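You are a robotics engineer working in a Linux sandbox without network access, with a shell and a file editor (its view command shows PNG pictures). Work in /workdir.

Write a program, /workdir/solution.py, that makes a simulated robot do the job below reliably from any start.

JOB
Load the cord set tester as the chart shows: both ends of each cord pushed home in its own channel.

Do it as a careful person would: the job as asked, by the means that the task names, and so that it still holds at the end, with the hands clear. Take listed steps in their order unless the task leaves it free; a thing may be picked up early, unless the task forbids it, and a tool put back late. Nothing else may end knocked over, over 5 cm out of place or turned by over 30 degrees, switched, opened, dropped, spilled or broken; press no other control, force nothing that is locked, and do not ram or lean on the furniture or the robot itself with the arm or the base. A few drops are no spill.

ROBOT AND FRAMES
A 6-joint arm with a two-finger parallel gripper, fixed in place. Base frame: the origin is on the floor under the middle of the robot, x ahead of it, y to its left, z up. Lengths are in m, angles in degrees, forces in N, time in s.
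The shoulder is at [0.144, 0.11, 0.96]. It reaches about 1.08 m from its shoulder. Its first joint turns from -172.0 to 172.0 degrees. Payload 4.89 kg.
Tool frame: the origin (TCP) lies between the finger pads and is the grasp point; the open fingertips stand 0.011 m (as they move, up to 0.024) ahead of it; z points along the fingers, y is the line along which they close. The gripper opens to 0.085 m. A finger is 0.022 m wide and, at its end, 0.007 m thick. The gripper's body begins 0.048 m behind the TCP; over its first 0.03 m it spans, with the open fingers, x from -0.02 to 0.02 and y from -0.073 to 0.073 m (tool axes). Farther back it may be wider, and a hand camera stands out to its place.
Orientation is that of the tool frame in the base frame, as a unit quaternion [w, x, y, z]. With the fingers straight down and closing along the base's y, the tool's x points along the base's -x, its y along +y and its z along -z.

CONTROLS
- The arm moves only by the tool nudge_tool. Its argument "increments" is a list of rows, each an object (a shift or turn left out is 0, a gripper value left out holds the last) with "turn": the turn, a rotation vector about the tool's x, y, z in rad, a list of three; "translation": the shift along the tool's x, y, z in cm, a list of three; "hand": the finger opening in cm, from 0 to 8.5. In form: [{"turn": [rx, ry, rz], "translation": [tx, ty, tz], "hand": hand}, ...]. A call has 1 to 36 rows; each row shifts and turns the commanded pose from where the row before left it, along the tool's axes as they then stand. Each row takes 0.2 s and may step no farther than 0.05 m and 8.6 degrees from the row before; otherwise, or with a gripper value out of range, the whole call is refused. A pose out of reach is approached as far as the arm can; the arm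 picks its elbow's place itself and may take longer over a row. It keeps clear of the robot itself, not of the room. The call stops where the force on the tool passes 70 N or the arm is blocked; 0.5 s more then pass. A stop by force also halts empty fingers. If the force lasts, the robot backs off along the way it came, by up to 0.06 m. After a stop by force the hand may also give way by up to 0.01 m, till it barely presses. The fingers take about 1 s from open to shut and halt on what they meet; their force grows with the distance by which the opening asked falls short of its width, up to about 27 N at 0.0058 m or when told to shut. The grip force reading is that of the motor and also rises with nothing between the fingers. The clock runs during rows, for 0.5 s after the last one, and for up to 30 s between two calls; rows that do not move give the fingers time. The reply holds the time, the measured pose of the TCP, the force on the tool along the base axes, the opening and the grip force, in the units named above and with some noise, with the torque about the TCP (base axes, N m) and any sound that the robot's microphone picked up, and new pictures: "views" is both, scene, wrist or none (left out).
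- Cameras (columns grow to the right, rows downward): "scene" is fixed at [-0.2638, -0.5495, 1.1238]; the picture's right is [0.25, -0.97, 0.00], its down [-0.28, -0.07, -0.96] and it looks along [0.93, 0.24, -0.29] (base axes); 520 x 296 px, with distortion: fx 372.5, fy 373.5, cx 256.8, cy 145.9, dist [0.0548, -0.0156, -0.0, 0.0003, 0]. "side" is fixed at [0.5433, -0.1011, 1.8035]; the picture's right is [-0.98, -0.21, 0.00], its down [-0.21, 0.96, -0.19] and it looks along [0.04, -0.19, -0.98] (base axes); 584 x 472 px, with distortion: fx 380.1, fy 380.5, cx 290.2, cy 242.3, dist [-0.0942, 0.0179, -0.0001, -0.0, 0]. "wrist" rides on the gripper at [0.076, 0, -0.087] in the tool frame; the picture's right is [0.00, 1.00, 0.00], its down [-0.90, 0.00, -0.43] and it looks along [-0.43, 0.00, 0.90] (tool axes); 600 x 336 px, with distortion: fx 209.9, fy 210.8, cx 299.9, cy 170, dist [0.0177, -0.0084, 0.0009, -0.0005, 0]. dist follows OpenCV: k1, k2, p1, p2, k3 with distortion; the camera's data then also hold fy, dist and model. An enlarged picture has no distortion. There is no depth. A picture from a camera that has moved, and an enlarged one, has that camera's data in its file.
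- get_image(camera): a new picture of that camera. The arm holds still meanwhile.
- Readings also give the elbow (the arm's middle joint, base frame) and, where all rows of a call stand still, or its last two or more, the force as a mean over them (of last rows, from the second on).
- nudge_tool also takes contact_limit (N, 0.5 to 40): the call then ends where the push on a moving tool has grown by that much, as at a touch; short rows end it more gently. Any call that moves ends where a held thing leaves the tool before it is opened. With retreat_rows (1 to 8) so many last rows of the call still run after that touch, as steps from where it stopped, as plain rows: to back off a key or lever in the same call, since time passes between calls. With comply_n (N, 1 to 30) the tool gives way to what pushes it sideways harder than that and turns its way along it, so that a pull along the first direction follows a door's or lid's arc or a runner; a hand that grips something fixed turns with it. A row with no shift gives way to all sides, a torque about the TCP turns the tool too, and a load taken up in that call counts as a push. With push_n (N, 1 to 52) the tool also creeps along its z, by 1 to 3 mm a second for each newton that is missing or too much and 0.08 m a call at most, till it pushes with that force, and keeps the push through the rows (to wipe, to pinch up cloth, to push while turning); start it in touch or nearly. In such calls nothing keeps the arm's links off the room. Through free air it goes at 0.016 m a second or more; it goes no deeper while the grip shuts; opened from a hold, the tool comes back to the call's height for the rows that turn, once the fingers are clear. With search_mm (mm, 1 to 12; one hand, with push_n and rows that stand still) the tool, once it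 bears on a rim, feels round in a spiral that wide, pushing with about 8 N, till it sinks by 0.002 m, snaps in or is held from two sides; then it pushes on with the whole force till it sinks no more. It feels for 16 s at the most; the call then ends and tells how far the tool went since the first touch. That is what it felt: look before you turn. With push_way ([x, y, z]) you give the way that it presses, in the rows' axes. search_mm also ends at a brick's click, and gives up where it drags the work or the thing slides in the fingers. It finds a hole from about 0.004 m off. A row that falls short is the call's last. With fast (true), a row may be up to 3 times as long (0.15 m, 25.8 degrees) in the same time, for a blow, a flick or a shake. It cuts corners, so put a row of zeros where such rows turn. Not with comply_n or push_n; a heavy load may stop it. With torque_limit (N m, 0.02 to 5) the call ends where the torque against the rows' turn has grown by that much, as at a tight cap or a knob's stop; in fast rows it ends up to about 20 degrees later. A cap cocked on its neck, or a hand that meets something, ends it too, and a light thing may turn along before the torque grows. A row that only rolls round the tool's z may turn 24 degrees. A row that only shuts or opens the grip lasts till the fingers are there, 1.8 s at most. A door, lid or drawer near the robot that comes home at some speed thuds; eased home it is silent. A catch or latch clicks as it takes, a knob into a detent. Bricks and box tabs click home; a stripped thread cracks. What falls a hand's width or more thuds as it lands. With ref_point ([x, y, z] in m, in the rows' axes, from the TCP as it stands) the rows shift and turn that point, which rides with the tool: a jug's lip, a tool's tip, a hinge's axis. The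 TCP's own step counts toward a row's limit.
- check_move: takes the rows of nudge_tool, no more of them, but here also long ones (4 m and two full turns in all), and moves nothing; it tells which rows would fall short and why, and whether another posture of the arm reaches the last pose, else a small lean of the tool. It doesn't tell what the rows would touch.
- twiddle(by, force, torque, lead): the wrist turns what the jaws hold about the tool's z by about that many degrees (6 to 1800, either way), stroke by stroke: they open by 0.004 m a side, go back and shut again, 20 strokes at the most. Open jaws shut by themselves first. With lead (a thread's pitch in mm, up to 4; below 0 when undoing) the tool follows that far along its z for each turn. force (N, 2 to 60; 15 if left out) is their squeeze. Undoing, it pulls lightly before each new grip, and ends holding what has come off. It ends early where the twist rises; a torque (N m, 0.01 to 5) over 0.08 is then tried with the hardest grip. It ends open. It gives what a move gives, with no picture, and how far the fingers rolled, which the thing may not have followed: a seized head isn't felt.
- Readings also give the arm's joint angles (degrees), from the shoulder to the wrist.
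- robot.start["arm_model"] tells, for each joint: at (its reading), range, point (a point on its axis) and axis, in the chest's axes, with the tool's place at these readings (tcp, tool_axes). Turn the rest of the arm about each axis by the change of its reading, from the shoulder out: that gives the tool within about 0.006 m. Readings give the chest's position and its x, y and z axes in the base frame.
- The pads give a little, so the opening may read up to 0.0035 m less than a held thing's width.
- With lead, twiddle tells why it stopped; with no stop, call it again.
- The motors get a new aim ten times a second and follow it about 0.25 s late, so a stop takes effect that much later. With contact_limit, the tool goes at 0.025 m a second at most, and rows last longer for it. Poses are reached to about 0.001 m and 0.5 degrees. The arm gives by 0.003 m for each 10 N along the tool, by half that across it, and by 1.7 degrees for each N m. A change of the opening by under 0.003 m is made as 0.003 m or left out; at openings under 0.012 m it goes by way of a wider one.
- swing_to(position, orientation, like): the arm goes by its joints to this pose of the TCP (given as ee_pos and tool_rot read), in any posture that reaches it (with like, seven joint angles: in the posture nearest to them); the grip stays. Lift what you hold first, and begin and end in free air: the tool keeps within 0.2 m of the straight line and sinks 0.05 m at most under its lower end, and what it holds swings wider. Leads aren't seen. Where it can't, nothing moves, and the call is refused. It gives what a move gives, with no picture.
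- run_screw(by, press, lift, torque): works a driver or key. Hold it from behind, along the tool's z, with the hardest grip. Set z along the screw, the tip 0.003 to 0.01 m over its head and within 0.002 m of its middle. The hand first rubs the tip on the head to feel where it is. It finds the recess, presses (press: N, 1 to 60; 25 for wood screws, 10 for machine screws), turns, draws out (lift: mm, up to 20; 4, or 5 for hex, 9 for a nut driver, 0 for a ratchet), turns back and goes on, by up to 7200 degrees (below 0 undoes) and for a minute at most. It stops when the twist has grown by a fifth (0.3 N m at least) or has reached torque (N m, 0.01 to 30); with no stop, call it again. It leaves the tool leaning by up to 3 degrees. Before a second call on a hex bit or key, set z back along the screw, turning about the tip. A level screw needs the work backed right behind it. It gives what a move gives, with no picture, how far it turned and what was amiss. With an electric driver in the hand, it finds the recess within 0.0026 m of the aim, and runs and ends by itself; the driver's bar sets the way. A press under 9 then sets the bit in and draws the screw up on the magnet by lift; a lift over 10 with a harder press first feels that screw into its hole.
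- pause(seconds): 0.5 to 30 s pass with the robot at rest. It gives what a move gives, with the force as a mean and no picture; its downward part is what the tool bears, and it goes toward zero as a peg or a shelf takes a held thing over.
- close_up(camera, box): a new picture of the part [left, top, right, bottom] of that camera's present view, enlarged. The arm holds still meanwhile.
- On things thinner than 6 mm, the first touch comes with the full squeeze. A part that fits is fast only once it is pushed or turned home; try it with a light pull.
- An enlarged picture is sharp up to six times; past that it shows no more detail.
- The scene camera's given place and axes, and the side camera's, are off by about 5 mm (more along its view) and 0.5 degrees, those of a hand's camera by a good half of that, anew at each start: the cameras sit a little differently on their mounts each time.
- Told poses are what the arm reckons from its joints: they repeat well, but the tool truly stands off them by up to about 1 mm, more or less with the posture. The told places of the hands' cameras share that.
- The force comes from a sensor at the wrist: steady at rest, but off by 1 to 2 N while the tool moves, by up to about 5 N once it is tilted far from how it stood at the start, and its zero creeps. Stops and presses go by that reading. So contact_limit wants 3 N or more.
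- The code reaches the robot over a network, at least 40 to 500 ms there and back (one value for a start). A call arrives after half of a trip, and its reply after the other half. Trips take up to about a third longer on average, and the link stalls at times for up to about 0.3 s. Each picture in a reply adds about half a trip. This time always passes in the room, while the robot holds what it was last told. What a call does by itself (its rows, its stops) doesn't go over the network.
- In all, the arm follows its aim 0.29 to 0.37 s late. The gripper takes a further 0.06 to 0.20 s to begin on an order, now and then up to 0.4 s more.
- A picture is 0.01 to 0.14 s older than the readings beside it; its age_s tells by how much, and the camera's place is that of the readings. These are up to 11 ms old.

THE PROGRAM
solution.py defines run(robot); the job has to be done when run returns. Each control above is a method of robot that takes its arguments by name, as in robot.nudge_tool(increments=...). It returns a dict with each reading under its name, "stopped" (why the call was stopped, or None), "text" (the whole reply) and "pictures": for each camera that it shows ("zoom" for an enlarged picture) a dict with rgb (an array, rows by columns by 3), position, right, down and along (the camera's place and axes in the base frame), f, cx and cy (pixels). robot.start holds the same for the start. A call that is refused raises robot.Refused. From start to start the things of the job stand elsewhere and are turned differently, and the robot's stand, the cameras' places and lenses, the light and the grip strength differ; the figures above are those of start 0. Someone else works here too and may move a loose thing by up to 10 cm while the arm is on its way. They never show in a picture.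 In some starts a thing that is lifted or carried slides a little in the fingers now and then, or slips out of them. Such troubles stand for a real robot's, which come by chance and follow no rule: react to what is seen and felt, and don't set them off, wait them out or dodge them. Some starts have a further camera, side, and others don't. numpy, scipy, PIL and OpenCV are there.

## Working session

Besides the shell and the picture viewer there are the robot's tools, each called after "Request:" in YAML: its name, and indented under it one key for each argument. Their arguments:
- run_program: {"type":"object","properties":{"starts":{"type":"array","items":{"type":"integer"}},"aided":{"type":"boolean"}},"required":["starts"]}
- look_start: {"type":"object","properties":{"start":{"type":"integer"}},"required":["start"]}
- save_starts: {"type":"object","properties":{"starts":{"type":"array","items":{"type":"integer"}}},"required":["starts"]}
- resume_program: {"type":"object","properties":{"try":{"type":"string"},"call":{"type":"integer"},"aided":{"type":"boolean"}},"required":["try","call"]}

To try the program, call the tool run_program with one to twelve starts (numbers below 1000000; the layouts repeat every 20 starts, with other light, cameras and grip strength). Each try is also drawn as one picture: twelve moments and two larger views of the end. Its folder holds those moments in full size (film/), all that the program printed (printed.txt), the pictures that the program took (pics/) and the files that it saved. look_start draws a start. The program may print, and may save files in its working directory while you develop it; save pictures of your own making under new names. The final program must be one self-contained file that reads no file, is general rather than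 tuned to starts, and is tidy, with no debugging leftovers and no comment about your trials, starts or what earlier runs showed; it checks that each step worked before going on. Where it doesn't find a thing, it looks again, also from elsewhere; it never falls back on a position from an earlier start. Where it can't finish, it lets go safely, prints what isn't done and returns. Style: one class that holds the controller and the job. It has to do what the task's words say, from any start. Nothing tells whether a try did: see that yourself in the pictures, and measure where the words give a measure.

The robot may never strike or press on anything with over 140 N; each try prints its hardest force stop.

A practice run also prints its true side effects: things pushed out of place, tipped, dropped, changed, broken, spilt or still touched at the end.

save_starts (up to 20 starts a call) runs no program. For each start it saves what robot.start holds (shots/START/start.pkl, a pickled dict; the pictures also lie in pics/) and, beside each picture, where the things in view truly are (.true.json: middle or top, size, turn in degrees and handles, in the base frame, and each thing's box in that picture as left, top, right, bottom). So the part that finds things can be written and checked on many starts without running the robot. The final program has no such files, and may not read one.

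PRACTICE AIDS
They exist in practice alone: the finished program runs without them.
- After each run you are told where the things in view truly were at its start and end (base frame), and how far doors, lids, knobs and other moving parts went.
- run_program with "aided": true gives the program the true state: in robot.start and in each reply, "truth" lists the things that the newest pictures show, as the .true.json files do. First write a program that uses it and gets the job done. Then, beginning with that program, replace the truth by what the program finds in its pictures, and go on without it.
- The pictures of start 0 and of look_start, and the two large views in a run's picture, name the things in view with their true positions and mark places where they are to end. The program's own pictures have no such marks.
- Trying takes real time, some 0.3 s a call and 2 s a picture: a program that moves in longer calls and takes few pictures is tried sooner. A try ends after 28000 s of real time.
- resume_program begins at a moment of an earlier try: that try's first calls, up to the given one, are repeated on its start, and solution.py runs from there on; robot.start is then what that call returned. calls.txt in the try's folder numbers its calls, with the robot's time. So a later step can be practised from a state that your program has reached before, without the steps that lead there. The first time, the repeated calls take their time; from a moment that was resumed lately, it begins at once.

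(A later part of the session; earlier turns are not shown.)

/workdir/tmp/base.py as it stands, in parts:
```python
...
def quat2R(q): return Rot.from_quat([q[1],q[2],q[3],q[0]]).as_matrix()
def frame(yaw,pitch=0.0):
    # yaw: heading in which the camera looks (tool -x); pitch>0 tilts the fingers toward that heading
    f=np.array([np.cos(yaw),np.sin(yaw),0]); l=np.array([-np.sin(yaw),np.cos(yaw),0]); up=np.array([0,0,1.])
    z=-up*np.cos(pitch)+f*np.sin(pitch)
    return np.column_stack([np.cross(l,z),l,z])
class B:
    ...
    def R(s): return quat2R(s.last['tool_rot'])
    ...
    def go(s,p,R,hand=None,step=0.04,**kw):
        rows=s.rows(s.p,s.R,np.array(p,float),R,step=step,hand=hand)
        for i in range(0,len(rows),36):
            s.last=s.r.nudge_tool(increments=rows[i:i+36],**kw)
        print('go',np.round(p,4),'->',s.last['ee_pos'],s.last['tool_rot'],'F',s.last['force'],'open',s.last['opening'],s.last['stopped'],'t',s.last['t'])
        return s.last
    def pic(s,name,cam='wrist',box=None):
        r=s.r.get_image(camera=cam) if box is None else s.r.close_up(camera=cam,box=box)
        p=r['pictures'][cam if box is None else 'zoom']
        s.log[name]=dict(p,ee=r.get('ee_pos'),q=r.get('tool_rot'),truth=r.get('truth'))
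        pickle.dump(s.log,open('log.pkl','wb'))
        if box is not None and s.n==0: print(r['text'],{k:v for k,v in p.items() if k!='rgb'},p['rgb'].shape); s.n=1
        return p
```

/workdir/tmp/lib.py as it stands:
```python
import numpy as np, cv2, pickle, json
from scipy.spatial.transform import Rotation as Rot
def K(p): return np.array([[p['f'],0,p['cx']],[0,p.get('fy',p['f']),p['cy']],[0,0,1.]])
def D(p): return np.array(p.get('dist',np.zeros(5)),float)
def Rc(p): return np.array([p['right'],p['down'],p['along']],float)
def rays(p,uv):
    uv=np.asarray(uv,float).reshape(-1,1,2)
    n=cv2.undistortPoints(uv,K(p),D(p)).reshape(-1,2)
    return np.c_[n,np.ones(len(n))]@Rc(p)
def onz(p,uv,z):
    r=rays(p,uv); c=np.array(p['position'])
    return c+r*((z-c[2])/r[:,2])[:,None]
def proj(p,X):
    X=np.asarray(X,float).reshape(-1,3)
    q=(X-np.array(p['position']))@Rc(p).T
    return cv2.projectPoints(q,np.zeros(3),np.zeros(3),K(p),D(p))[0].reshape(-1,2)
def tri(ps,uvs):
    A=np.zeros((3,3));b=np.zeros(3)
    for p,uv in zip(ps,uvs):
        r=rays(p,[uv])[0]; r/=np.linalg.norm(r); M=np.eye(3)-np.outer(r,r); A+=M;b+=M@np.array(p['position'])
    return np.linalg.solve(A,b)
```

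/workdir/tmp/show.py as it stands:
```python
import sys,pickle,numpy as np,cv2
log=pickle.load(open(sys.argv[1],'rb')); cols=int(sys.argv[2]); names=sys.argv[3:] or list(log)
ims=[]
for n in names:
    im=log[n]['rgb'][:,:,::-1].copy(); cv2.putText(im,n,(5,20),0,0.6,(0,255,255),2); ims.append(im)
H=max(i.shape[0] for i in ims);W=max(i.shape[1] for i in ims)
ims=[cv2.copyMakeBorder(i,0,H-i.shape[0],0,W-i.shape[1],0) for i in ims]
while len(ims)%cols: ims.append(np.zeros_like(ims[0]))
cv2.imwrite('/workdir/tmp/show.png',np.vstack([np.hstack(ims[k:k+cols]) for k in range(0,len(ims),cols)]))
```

View /workdir/tmp/show.png

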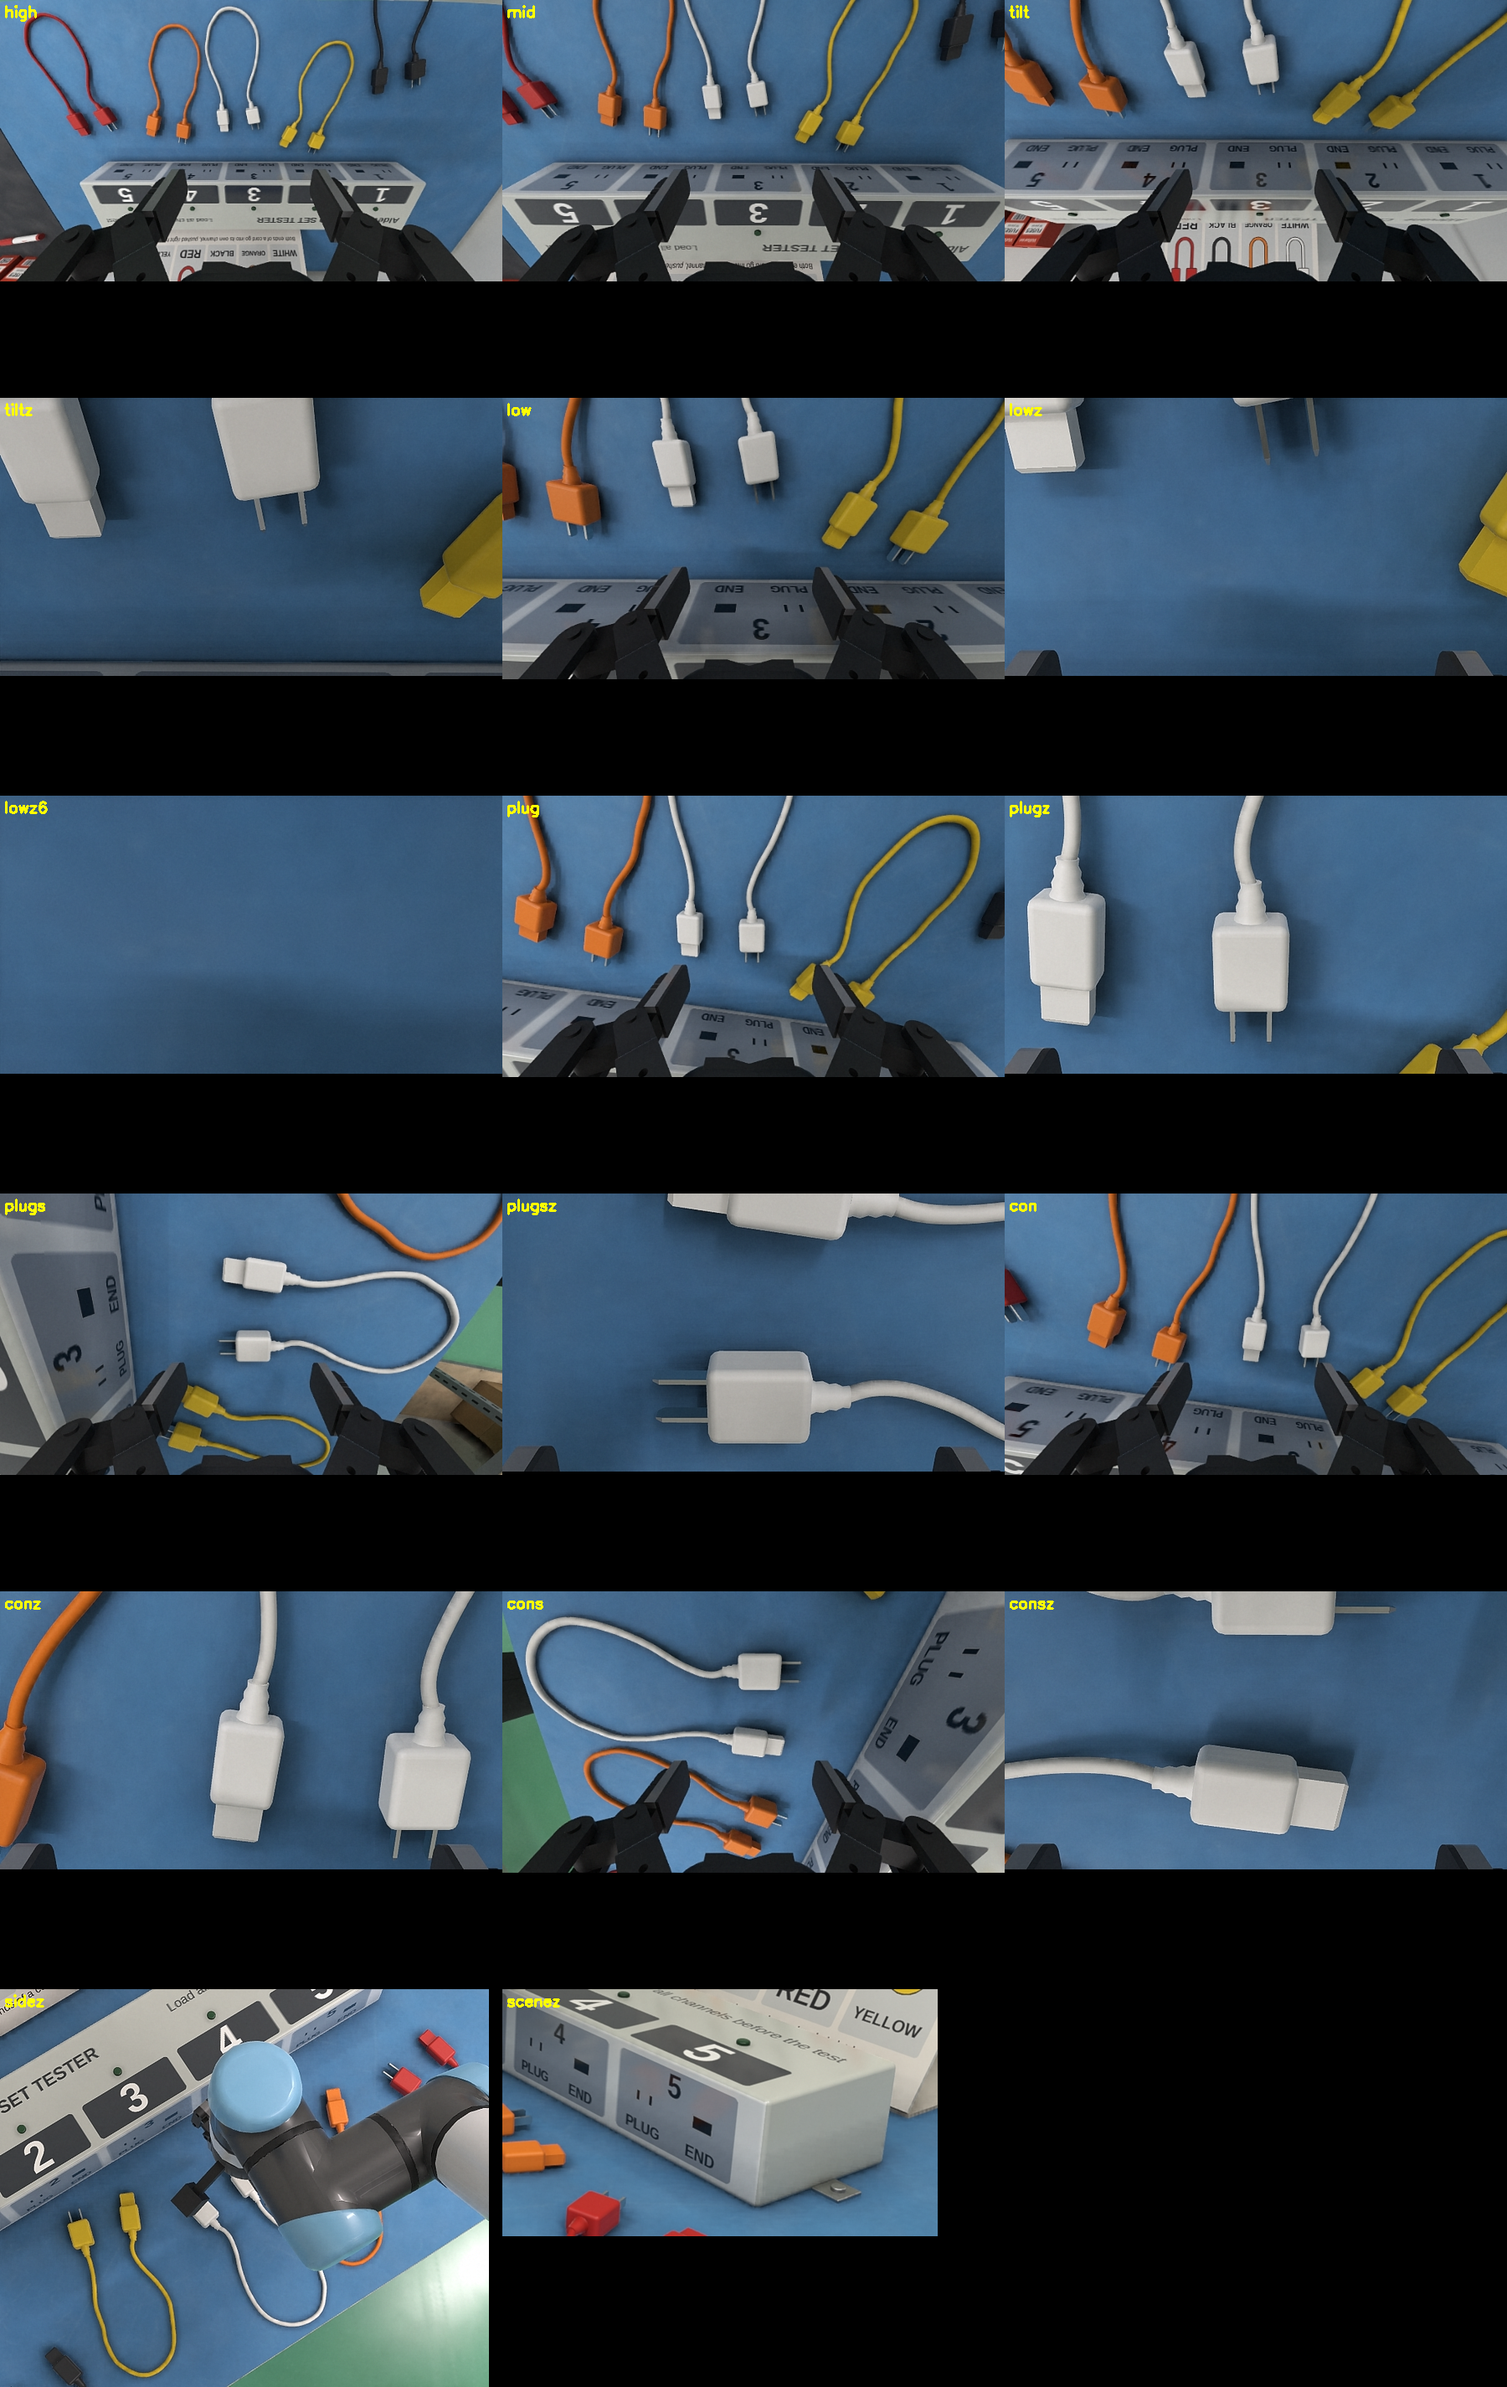

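```bash
cd /workdir; cat >> tmp/base.py <<'E'
    def zoomat(s,name,X,w=100,cam='wrist'):
        if cam=='wrist':
            p0=s.r.start['pictures']['wrist']; R0=quat2R(s.r.start['tool_rot']); 
            Rc=np.array([p0['right'],p0['down'],p0['along']])@R0@s.R.T
            c=s.p+s.R@R0.T@(p0['position']-np.array(s.r.start['ee_pos']))
        else:
            p0=s.r.start['pictures'][cam]; Rc=np.array([p0['right'],p0['down'],p0['along']]); c=p0['position']
        H,W=p0['rgb'].shape[:2]
        q=Rc@(np.array(X)-c); u=p0['cx']+p0['f']*q[0]/q[2]; v=p0['cy']+p0['f']*q[1]/q[2]
        h=w*H/W
        u=np.clip(u,w/2,W-w/2); v=np.clip(v,h/2,H-h/2)
        return s.pic(name,cam,[round(u-w/2),round(v-h/2),round(u+w/2),round(v+h/2)])
E
python3 - <<'E'
import sys; sys.path.insert(0,'/workdir/tmp')
from lib import *
L=pickle.load(open('/workdir/runs/003_start0/log.pkl','rb'))
s=1800/1521
def px(x,y,c,r): return (x*s-600*c,y*s-475*r)
print([ (k,v['rgb'].shape) for k,v in L.items()])
print('inlet3',tri([L['low'],L['plugs'],L['cons'],L['tilt']],[px(730,613,1,1),px(86,1313,0,3),px(917,1763,1,4),px(1247,167,2,0)]))
print('slot3',tri([L['low'],L['plugs'],L['cons'],L['tilt']],[px(800,613,1,1),px(101,1386,0,3),px(972,1678,1,4),px(1293,167,2,0)]))
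print('inlet4',tri([L['low'],L['tilt']],[px(575,613,1,1),px(1141,167,2,0)]))
print('inlet2',tri([L['low'],L['tilt']],[px(885,613,1,1),px(1353,167,2,0)]))
E
```

```text
[('high', (336, 600, 3)), ('mid', (336, 600, 3)), ('tilt', (336, 600, 3)), ('tiltz', (332, 600, 3)), ('low', (336, 600, 3)), ('lowz', (332, 600, 3)), ('lowz6', (332, 600, 3)), ('plug', (336, 600, 3)), ('plugz', (332, 600, 3)), ('plugs', (336, 600, 3)), ('plugsz', (332, 600, 3)), ('con', (336, 600, 3)), ('conz', (332, 600, 3)), ('cons', (336, 600, 3)), ('consz', (332, 600, 3)), ('sidez', (475, 584, 3)), ('scenez', (295, 520, 3))]
inlet3 [ 0.66964746 -0.41468337  0.77738831]
slot3 [ 0.70986113 -0.37476536  0.77730321]
inlet4 [ 0.57877294 -0.49535981  0.78164555]
inlet2 [ 0.74821893 -0.32331326  0.78327632]
```

```bash
cd /workdir; cat tmp/base.py > solution.py; cat >> solution.py <<'E'
def run(robot):
    b=B(robot)
    c=np.array([0.690,-0.395,0]); n=np.array([0.709,-0.705,0]); l=np.array([0.705,0.709,0]); yaw=np.arctan2(n[1],n[0]); Z=np.array([0,0,1.])
    S=c+0.028*l+0.778*Z; E=c-0.028*l+0.778*Z
    b.go(c-0.10*n+0.90*Z,frame(yaw))
    k=0
    for dy,pitch,d,z,dl in [(0,0.6,0.05,0.80,0),(0,0.2,0.04,0.82,0),(0.6,0.5,0.05,0.81,-0.02),(-0.6,0.5,0.05,0.81,0.02),(0,0.6,0.05,0.80,0.12),(0,0.6,0.05,0.80,0.24),(0,0.6,0.05,0.80,-0.12),(0,0.6,0.05,0.80,-0.24)]:
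        b.go(c-d*n+z*Z+dl*l,frame(yaw+dy,pitch)); o=dl*l*(abs(dl)>0.1)
        b.pic(f'v{k}'); b.zoomat(f'S{k}',S+o); b.zoomat(f'E{k}',E+o); k+=1
    b.go(c-0.10*n+0.90*Z,frame(yaw))
    y=np.radians(-34)
    b.go([0.612,-0.317,0.82],frame(y),hand=0.05)
    b.zoomat('p0',[0.612,-0.317,0.749])
    b.go([0.612,-0.317,0.80],frame(y+1.3,0.8),hand=0.085)
    b.zoomat('p1',[0.612,-0.317,0.749],120)
    b.go([0.572,-0.362,0.80],frame(y-1.3,0.8))
    b.zoomat('c1',[0.572,-0.362,0.749],120)
    b.go([0.572,-0.362,0.82],frame(y-np.pi/2-0.14,0),hand=0.085)
    b.zoomat('c2',[0.572,-0.362,0.749])
    b.go([0.612,-0.317,0.82],frame(y,0.26),hand=0.045)
    b.go([0.612,-0.317,0.768],frame(y,0.26),hand=0.045)
    b.pic('pre')
    b.go([0.612,-0.317,0.768],frame(y,0.26),hand=0.0); print(b.last['text'])
    b.pic('grip'); b.zoomat('gripz',[0.612,-0.317,0.749],140); b.zoomat('grips',[0.612,-0.317,0.78],100,'scene')
    for z in (0.82,0.9,1.0,1.1,1.2):
        b.go([0.612,-0.317,z],frame(y,0.26)); b.zoomat(f'l{z}',[0.6,-0.317,0.95],520,'scene'); 
        print([t for t in b.log[f'l{z}']['truth'] if 'white' in t['name']])
    b.zoomat('held',b.p+b.R@[0,0,0.015],140)
E
```

```text
(no output)
```

Request:
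run_program:
  starts: [0]
  aided: true

```text
start 0: the program ran to its end; ended at 67 s after 60 calls; force stops 0; side effects: white cordset plug is still touched; picture: runs/004_start0/film.png
truly, at the start (base frame, m): white cord middle [0.51, -0.268, 0.744]; white plug middle [0.612, -0.317, 0.749], turned -124.0 degrees; white connector middle [0.572, -0.362, 0.748], turned -132.0 degrees; orange cord middle [0.454, -0.36, 0.744]; orange plug middle [0.533, -0.44, 0.749], turned -149.0 degrees; orange connector middle [0.481, -0.469, 0.748], turned -157.0 degrees; black cord middle [0.647, -0.02, 0.742]; black plug middle [0.755, -0.054, 0.749], turned -115.0 degrees; black connector middle [0.722, -0.105, 0.748], turned -123.0 degrees; red cord middle [0.303, -0.486, 0.744]; red plug middle [0.409, -0.524, 0.749], turned -116.0 degrees; red connector middle [0.374, -0.573, 0.748], turned -124.0 degrees; yellow cord middle [0.663, -0.182, 0.744]; yellow plug middle [0.745, -0.261, 0.749], turned -150.0 degrees; yellow connector middle [0.693, -0.291, 0.748], turned -158.0 degrees
truly, at the end (base frame, m): white cord middle [0.562, -0.257, 1.036]; white plug middle [0.613, -0.318, 1.181], turned -124.0 degrees; white connector middle [0.542, -0.276, 0.844], turned 56.0 degrees; orange cord middle [0.454, -0.36, 0.744]; orange plug middle [0.533, -0.44, 0.749], turned -149.0 degrees; orange connector middle [0.481, -0.469, 0.748], turned -157.0 degrees; black cord middle [0.647, -0.02, 0.742]; black plug middle [0.755, -0.054, 0.749], turned -115.0 degrees; black connector middle [0.722, -0.105, 0.748], turned -123.0 degrees; red cord middle [0.303, -0.486, 0.744]; red plug middle [0.409, -0.524, 0.749], turned -116.0 degrees;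 red connector middle [0.374, -0.573, 0.748], turned -124.0 degrees; yellow cord middle [0.663, -0.182, 0.744]; yellow plug middle [0.745, -0.261, 0.749], turned -150.0 degrees; yellow connector middle [0.693, -0.291, 0.748], turned -158.0 degrees
8], 'size': [0.021, 0.016, 0.057], 'yaw': -132.0, 'tilt': 90, 'foot_top_z': [0.74, 0.756]}]
go [ 0.612 -0.317  0.9  ] -> [0.6112, -0.3174, 0.899] [0.126, 0.286, 0.949, -0.035] F [0.4, -0.3, -0.5] open 0.024 None t 60.6
[{'name': 'white cord', 'centre': [0.523, -0.262, 0.802], 'corners': [[0.589, -0.303, 0.88], [0.506, -0.207, 0.81], [0.482, -0.223, 0.777], [0.549, -0.349, 0.755]], 'top_z': 0.88}, {'name': 'white plug', 'centre': [0.611, -0.318, 0.88], 'size': [0.024, 0.018, 0.058], 'yaw': -124.0, 'tilt': 90, 'foot_top_z': [0.871, 0.889]}, {'name': 'white connector', 'centre': [0.566, -0.369, 0.754], 'size': [0.021, 0.016, 0.057], 'yaw': -146.0, 'tilt': 87, 'foot_top_z': [0.739, 0.768]}]
go [ 0.612 -0.317  1.   ] -> [0.6123, -0.3163, 1.0] [0.125, 0.29, 0.948, -0.038] F [0.9, -0.2, -0.7] open 0.024 None t 62.5
[{'name': 'white cord', 'centre': [0.539, -0.266, 0.87], 'corners': [[0.59, -0.302, 0.981], [0.529, -0.219, 0.889], [0.514, -0.226, 0.848], [0.555, -0.354, 0.771]], 'top_z': 0.981}, {'name': 'white plug', 'centre': [0.612, -0.317, 0.981], 'size': [0.024, 0.018, 0.058], 'yaw': -124.0, 'tilt': 90, 'foot_top_z': [0.972, 0.99]}, {'name': 'white connector', 'centre': [0.567, -0.374, 0.759], 'size': [0.021, 0.016, 0.057], 'yaw': 128.0, 'tilt': 63, 'foot_top_z': [0.737, 0.782]}]
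go [ 0.612 -0.317  1.1  ] -> [0.6117, -0.3168, 1.1002] [0.125, 0.29, 0.948, -0.039] F [0.6, 0.4, -0.8] open 0.024 None t 64.5
[{'name': 'white cord', 'centre': [0.547, -0.242, 0.951], 'corners': [[0.589, -0.302, 1.081], [0.547, -0.206, 0.951], [0.537, -0.218, 0.905], [0.584, -0.301, 1.081]], 'top_z': 1.081}, {'name': 'white plug', 'centre': [0.612, -0.317, 1.081], 'size': [0.024, 0.018, 0.058], 'yaw': -124.0, 'tilt': 90, 'foot_top_z': [1.072, 1.09]}, {'name': 'white connector', 'centre': [0.518, -0.269, 0.769], 'size': [0.021, 0.016, 0.057], 'yaw': 77.0, 'tilt': 8, 'foot_top_z': [0.74, 0.799]}]
go [ 0.612 -0.317  1.2  ] -> [0.6132, -0.3178, 1.2002] [0.12, 0.29, 0.949, -0.039] F [0.9, -0.6, -0.9] open 0.024 None t 66.4
[{'name': 'white cord', 'centre': [0.553, -0.251, 1.039], 'corners': [[0.591, -0.303, 1.181], [0.561, -0.227, 1.036], [0.52, -0.259, 0.875], [0.585, -0.302, 1.181]], 'top_z': 1.181}, {'name': 'white plug', 'centre': [0.613, -0.318, 1.181], 'size': [0.024, 0.018, 0.058], 'yaw': -124.0, 'tilt': 90, 'foot_top_z': [1.172, 1.19]}, {'name': 'white connector', 'centre': [0.518, -0.26, 0.848], 'size': [0.021, 0.016, 0.057], 'yaw': 53.0, 'tilt': 4, 'foot_top_z': [0.819, 0.878]}]
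```

```bash
cd /workdir; python3 tmp/show.py runs/004_start0/log.pkl 3 v0 S0 E0 v2 S2 E2 v3 S3 E3 v5 S5 E5; cp tmp/show.png tmp/show1.png;  python3 tmp/show.py runs/004_start0/log.pkl 3 p0 p1 c1 c2 pre grip gripz grips held l0.9 l1.0 l1.2; grep -v "^\[" runs/004_start0/printed.txt | tail -25
```

```text
go [ 0.6191 -0.3245  0.9   ] -> [0.6186, -0.3249, 0.8994] [0.004, 0.383, 0.924, -0.001] F [0.0, -0.1, 0.1] open 0.0852 None t 34.0
go [ 0.612 -0.317  0.82 ] -> [0.6111, -0.317, 0.8206] [-0.001, 0.292, 0.956, 0.001] F [0.2, 0.1, 0.4] open 0.0504 None t 35.6
go [ 0.612 -0.317  0.8  ] -> [0.6124, -0.3171, 0.7998] [0.364, -0.32, 0.865, 0.133] F [1.4, -0.5, 0.3] open 0.0852 None t 39.5
go [ 0.572 -0.362  0.8  ] -> [0.5719, -0.362, 0.7993] [0.226, 0.748, 0.539, -0.315] F [0.5, 1.6, -0.2] open 0.0852 None t 45.4
go [ 0.572 -0.362  0.82 ] -> [0.5723, -0.3624, 0.8203] [0.001, 0.914, 0.406, -0.002] F [0.2, -0.1, -0.2] open 0.0852 None t 48.3
go [ 0.612 -0.317  0.82 ] -> [0.6115, -0.3168, 0.8196] [0.126, 0.29, 0.948, -0.036] F [0.7, -0.4, 0.0] open 0.0453 None t 52.7
go [ 0.612 -0.317  0.768] -> [0.6118, -0.3167, 0.7681] [0.122, 0.29, 0.948, -0.038] F [0.4, 0.0, 0.3] open 0.0453 None t 54.0
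go [ 0.612 -0.317  0.768] -> [0.6118, -0.3167, 0.7683] [0.123, 0.29, 0.948, -0.039] F [0.9, -0.2, 0.5] open 0.024 None t 56.4
t: 56.4
ee_pos: [0.6118, -0.3167, 0.7683]
tool_rot: [0.123, 0.29, 0.948, -0.039]
force: [0.9, -0.2, 0.5]
torque: [0.01, 0.15, -0.01]
opening: 0.024
grasp_force: 27.0
joint angles: [-42.9, 35.7, 0.0, 111.2, 161.5, 87.8, -8.5]
elbow: [0.2458, -0.163, 1.3051]
joints allow a turn about the tool's z of: [180.0, -160.0]
chest position: [0.0001, 0.0001, 0.9599]
chest axes: [[1.0, 0.0, 0.0], [0.0, 1.0, 0.0], [0.0, 0.0, 1.0]]
go [ 0.612 -0.317  0.82 ] -> [0.6124, -0.3173, 0.8205] [0.123, 0.29, 0.948, -0.039] F [0.6, 0.2, -1.1] open 0.024 None t 59.0
go [ 0.612 -0.317  0.9  ] -> [0.6112, -0.3174, 0.899] [0.126, 0.286, 0.949, -0.035] F [0.4, -0.3, -0.5] open 0.024 None t 60.6
go [ 0.612 -0.317  1.   ] -> [0.6123, -0.3163, 1.0] [0.125, 0.29, 0.948, -0.038] F [0.9, -0.2, -0.7] open 0.024 None t 62.5
go [ 0.612 -0.317  1.1  ] -> [0.6117, -0.3168, 1.1002] [0.125, 0.29, 0.948, -0.039] F [0.6, 0.4, -0.8] open 0.024 None t 64.5
go [ 0.612 -0.317  1.2  ] -> [0.6132, -0.3178, 1.2002] [0.12, 0.29, 0.949, -0.039] F [0.9, -0.6, -0.9] open 0.024 None t 66.4
```

View /workdir/tmp/show1.png

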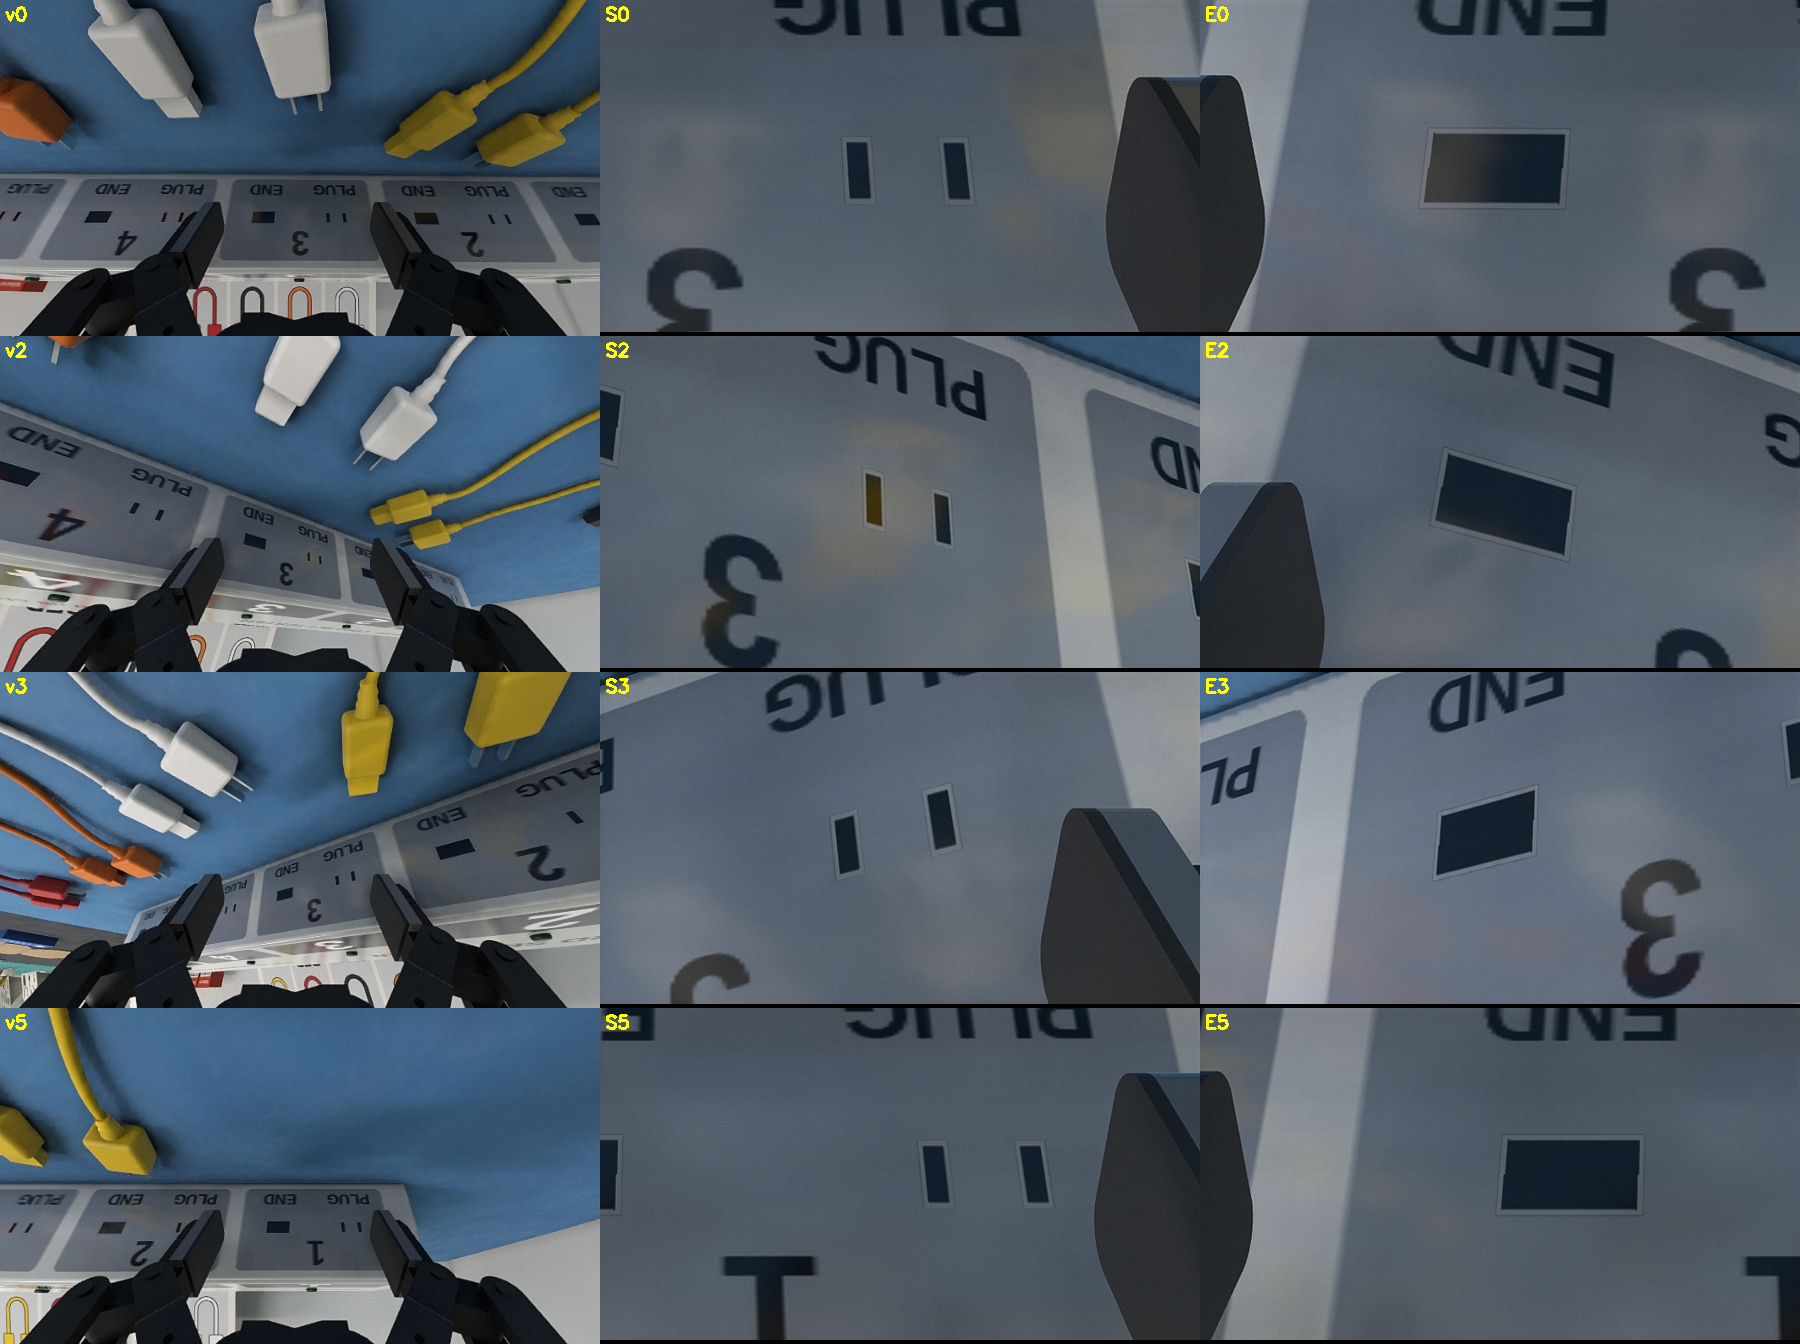

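View /workdir/tmp/show.png

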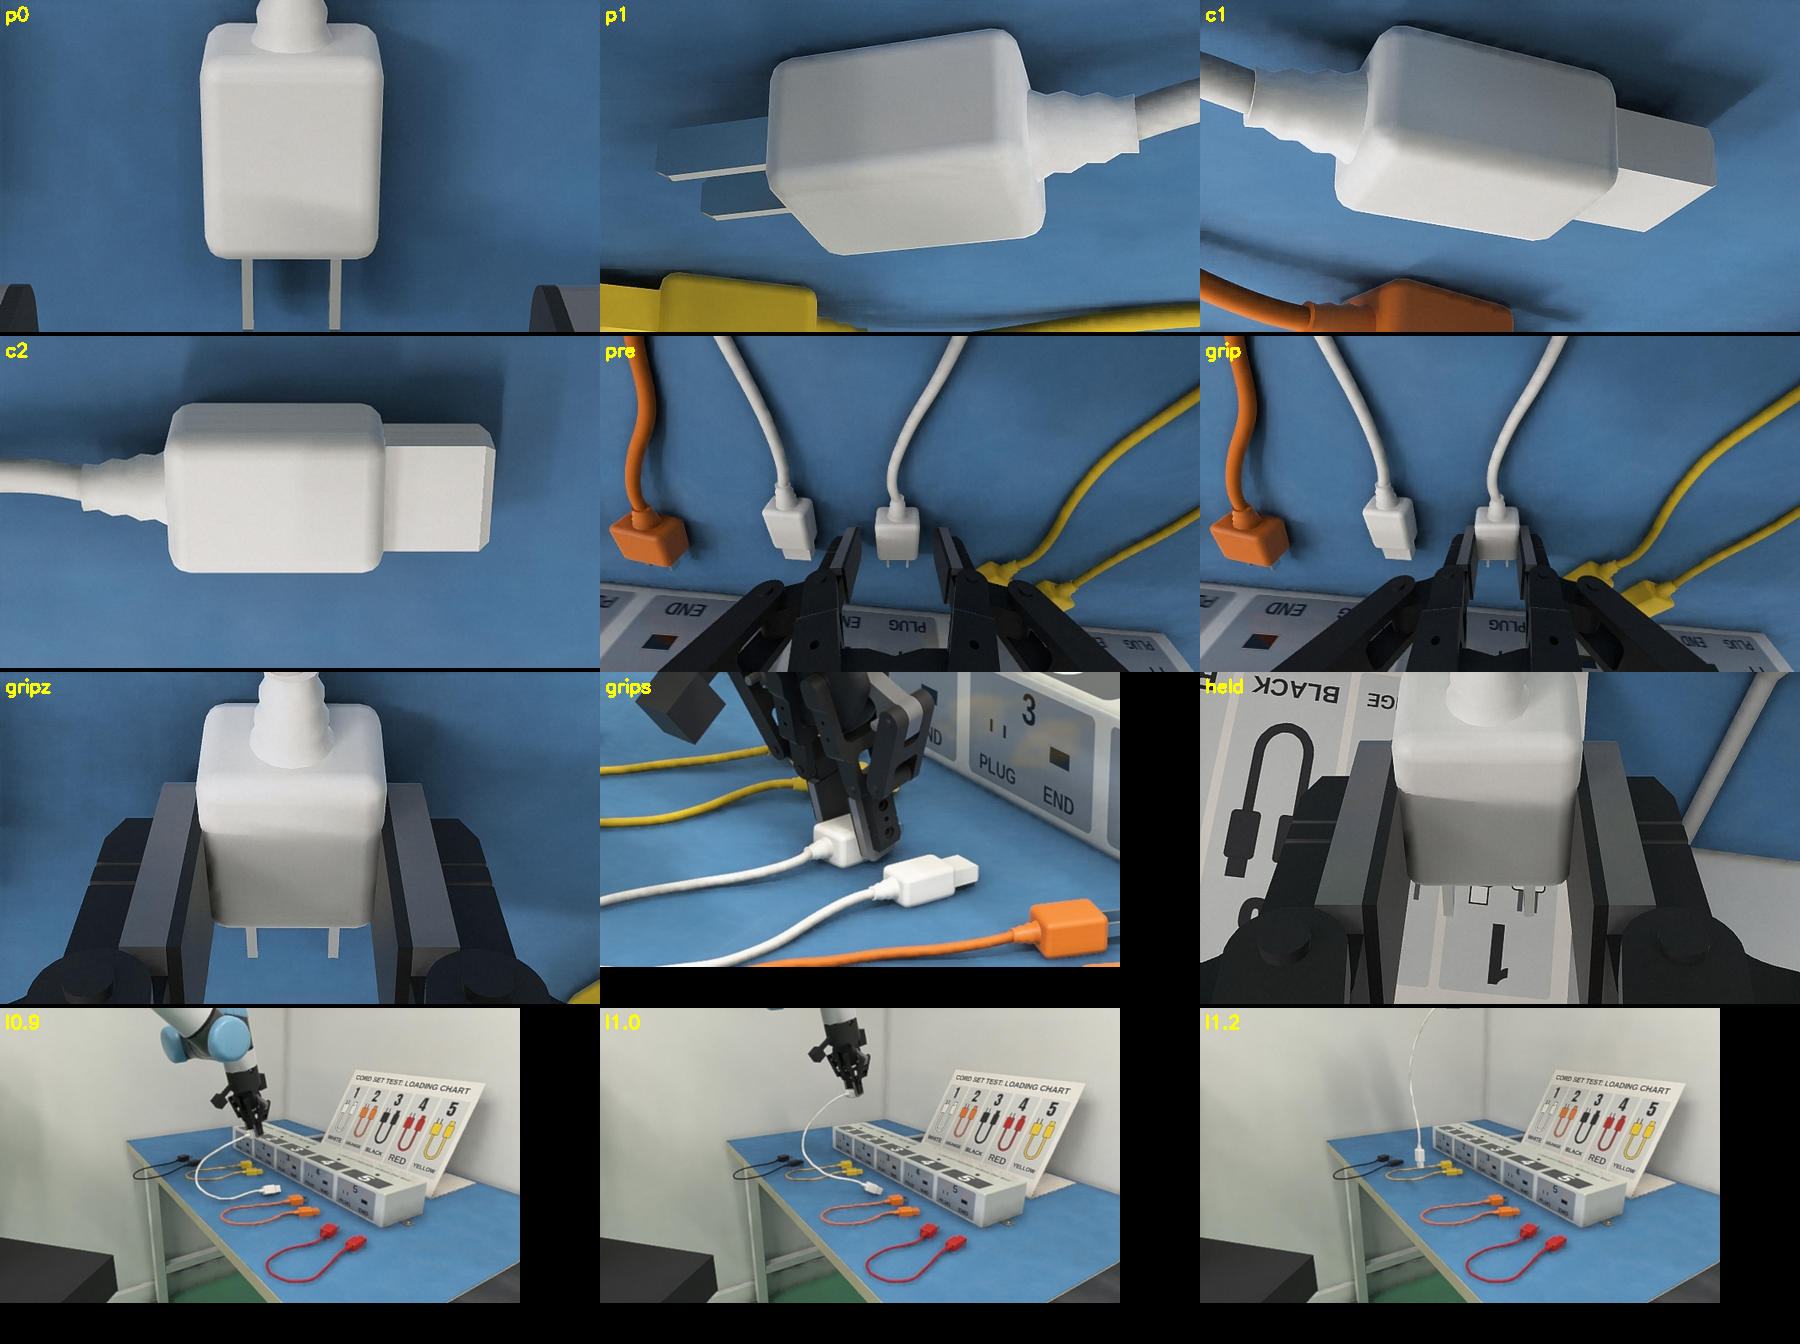

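```bash
cd /workdir; cat > tmp/cal1.py <<'E'
import sys; sys.path.insert(0,'/workdir/tmp')
from lib import *
from scipy.optimize import least_squares
from scipy.ndimage import map_coordinates, gaussian_filter
L=pickle.load(open('/workdir/runs/004_start0/log.pkl','rb'))
def corr(p,he):
    R=Rc(p); U,_,V=np.linalg.svd(R); R=U@V
    q=dict(p); q['position']=np.array(p['position'])+R.T@he[:3]; R=Rot.from_rotvec(he[3:]).as_matrix().T@R
    q['right'],q['down'],q['along']=R; return q
ch=[0,0,0,0,-1,-2,1,2]
def pts(x,k,kind):
    o=np.array([x[0],x[1],x[2]]); n=np.array([np.cos(x[3]),np.sin(x[3]),0]); a=np.array([n[1],-n[0],0]); Z=np.array([0,0,1.])
    pitch,half,sp,sw,sh,ew,eh,dz=x[10:18]
    rects=[(-half-sp,0,sw,sh),(-half+sp,0,sw,sh)] if kind=='S' else [(half,dz,ew,eh)]
    P=[];N=[]
    for c,cz,w,h in rects:
        for t in np.linspace(-.35,.35,6):
            for s in(-1,1):
                P.append(o+a*(c+ch[k]*pitch+s*w/2)+Z*(cz+t*h)); N.append((s*a,Z))
                P.append(o+a*(c+ch[k]*pitch+t*w)+Z*(cz+s*h/2)); N.append((s*Z,a))
    return np.array(P),np.array(N)
x=np.array([0.690,-0.395,0.778,np.radians(-45),0,0,0,0,0,0,0.12,0.028,0.00635,0.0027,0.008,0.017,0.011,0])
# coarse: per-picture shift
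obs={}
def measure(x,rng,shift):
    for k in range(8):
      for kind in 'SE':
        p=corr(L[f'{kind}{k}'],x[4:10]); g=gaussian_filter(p['rgb'].astype(float).mean(2),0.8)
        P,N=pts(x,k,kind); u=proj(p,P); t=proj(p,P+1e-4*N[:,1])-u; o=proj(p,P+1e-4*N[:,0])-u
        nn=np.c_[-t[:,1],t[:,0]]; nn/=np.linalg.norm(nn,axis=1)[:,None]; nn*=np.sign((nn*o).sum(1))[:,None]
        if shift:
            best=(-1,0)
            for dx in range(-50,51,1):
              for dy in range(-50,51,2):
                a=u+[dx,dy]+2*nn; b=u+[dx,dy]-2*nn
                s=np.sqrt(np.maximum(0,map_coordinates(g,a.T[::-1],order=0)-map_coordinates(g,b.T[::-1],order=0))).mean()
                if s>best[0]: best=(s,(dx,dy))
            u=u+best[1]
        s=np.arange(-rng,rng+.01,.1); q=u[:,None]+s[None,:,None]*nn[:,None]
        v=map_coordinates(g,[q[...,1],q[...,0]],order=3); d=np.gradient(v,axis=1); i=d.argmax(1)
        obs[k,kind]=(u+s[i][:,None]*nn,nn)
def res(x):
    r=[]
    for (k,kind),(u,nn) in obs.items():
        r.append(((proj(corr(L[f'{kind}{k}'],x[4:10]),pts(x,k,kind)[0])-u)*nn).sum(1))
    return np.concatenate(r)
measure(x,6,True)
x=least_squares(res,x,loss='soft_l1',x_scale='jac').x
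print(x.round(5)); 
for k,r in zip(obs,np.split(res(x),np.cumsum([len(v[0]) for v in obs.values()])[:-1])): print(k,np.median(abs(r)).round(2),end='; ')
np.save('tmp/x0.npy',x)
E
python3 tmp/cal1.py
```

```text
[ 0.69027 -0.39183  0.78189 -0.78832  0.00222  0.00153 -0.00645 -0.00158
  0.00151  0.0051   0.12292  0.02901  0.00658  0.0028   0.00773  0.01779
  0.01042 -0.00098]
(0, 'S') 0.67; (0, 'E') 1.81; (1, 'S') 0.36; (1, 'E') 0.32; (2, 'S') 0.36; (2, 'E') 0.88; (3, 'S') 0.36; (3, 'E') 0.65; (4, 'S') 9.53; (4, 'E') 7.75; (5, 'S') 31.78; (5, 'E') 6.39; (6, 'S') 8.11; (6, 'E') 8.72; (7, 'S') 30.08; (7, 'E') 1.84; 
```

```bash
cd /workdir; sed -i 's/0,0,0,0,0,0,0.12,0.028,/0,0,0,0,0,0,0.125,0.029,/; s/0.690,-0.395,0.778/0.690,-0.394,0.780/' tmp/cal1.py; cat >> tmp/cal1.py <<'E'
measure(x,4,False)
x=least_squares(res,x,loss='soft_l1',x_scale='jac').x
print(); print(x.round(5)); 
for k,r in zip(obs,np.split(res(x),np.cumsum([len(v[0]) for v in obs.values()])[:-1])): print(k,np.median(abs(r)).round(2),end='; ')
np.save('tmp/x0.npy',x)
E
python3 tmp/cal1.py
```

```text
[ 6.8946e-01 -3.9153e-01  7.8019e-01 -7.8495e-01  2.1400e-03  4.0300e-03
  8.0000e-04  1.3330e-02 -1.9000e-03 -4.5800e-03  1.2496e-01  2.7830e-02
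  6.3000e-03  2.6800e-03  7.4100e-03  1.7120e-02  1.0180e-02 -4.6000e-04]
(0, 'S') 1.05; (0, 'E') 1.3; (1, 'S') 0.12; (1, 'E') 0.31; (2, 'S') 0.18; (2, 'E') 0.8; (3, 'S') 0.21; (3, 'E') 1.61; (4, 'S') 0.21; (4, 'E') 0.83; (5, 'S') 0.34; (5, 'E') 0.74; (6, 'S') 0.36; (6, 'E') 0.53; (7, 'S') 0.31; (7, 'E') 0.47; 
[ 6.8968e-01 -3.9123e-01  7.8006e-01 -7.8513e-01  2.9000e-03  2.6300e-03
  1.8200e-03  4.9400e-03 -3.8900e-03 -2.4100e-03  1.2494e-01  2.7720e-02
  6.2600e-03  2.6700e-03  7.3500e-03  1.7080e-02  9.9000e-03 -5.4000e-04]
(0, 'S') 1.0; (0, 'E') 1.36; (1, 'S') 0.09; (1, 'E') 0.25; (2, 'S') 0.12; (2, 'E') 0.29; (3, 'S') 0.38; (3, 'E') 1.13; (4, 'S') 0.24; (4, 'E') 0.63; (5, 'S') 0.51; (5, 'E') 0.54; (6, 'S') 0.35; (6, 'E') 0.32; (7, 'S') 0.21; (7, 'E') 0.45; 
```

```bash
cd /workdir; python3 - <<'E'
import pickle,cv2,numpy as np
L=pickle.load(open('/workdir/runs/004_start0/log.pkl','rb'))
rows=[]
for ks in (['S0','S1','S3'],['E0','E1','E2']):
    r=[]
    for k in ks:
        im=L[k]['rgb'][90:250,200:400,::-1].astype(float)
        im=np.clip(im*1.8,0,255).astype(np.uint8)
        r.append(cv2.resize(im,None,fx=3,fy=3,interpolation=cv2.INTER_CUBIC))
    rows.append(np.hstack(r))
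cv2.imwrite('tmp/show.png',np.vstack(rows))
for k in ['v0','S0','E0','v1','S1','E1','v3','S3','E3']: print(k,L[k]['position'],L[k]['along'],L[k]['ee'],L[k]['age_s'])
E
```

```text
v0 [ 0.5754 -0.2806  0.8285] [ 0.6135 -0.6113 -0.4999] None 0.021
S0 [ 0.5754 -0.2807  0.8284] [ 0.6136 -0.6113 -0.4998] None 0.044
E0 [ 0.5754 -0.2807  0.8285] [ 0.6136 -0.6112 -0.4999] None 0.031
v1 [ 0.5963 -0.3019  0.8897] [ 0.4294 -0.4206 -0.7992] None 0.034
S1 [ 0.5963 -0.3019  0.8896] [ 0.4296 -0.4207 -0.799 ] None 0.024
E1 [ 0.5963 -0.3019  0.8896] [ 0.4296 -0.4208 -0.7989] None 0.024
v3 [ 0.6488 -0.2385  0.8485] [ 0.1477 -0.7965 -0.5862] None 0.024
S3 [ 0.6488 -0.2385  0.8485] [ 0.1482 -0.7964 -0.5862] None 0.027
E3 [ 0.6488 -0.2385  0.8485] [ 0.1484 -0.7964 -0.5862] None 0.041
```

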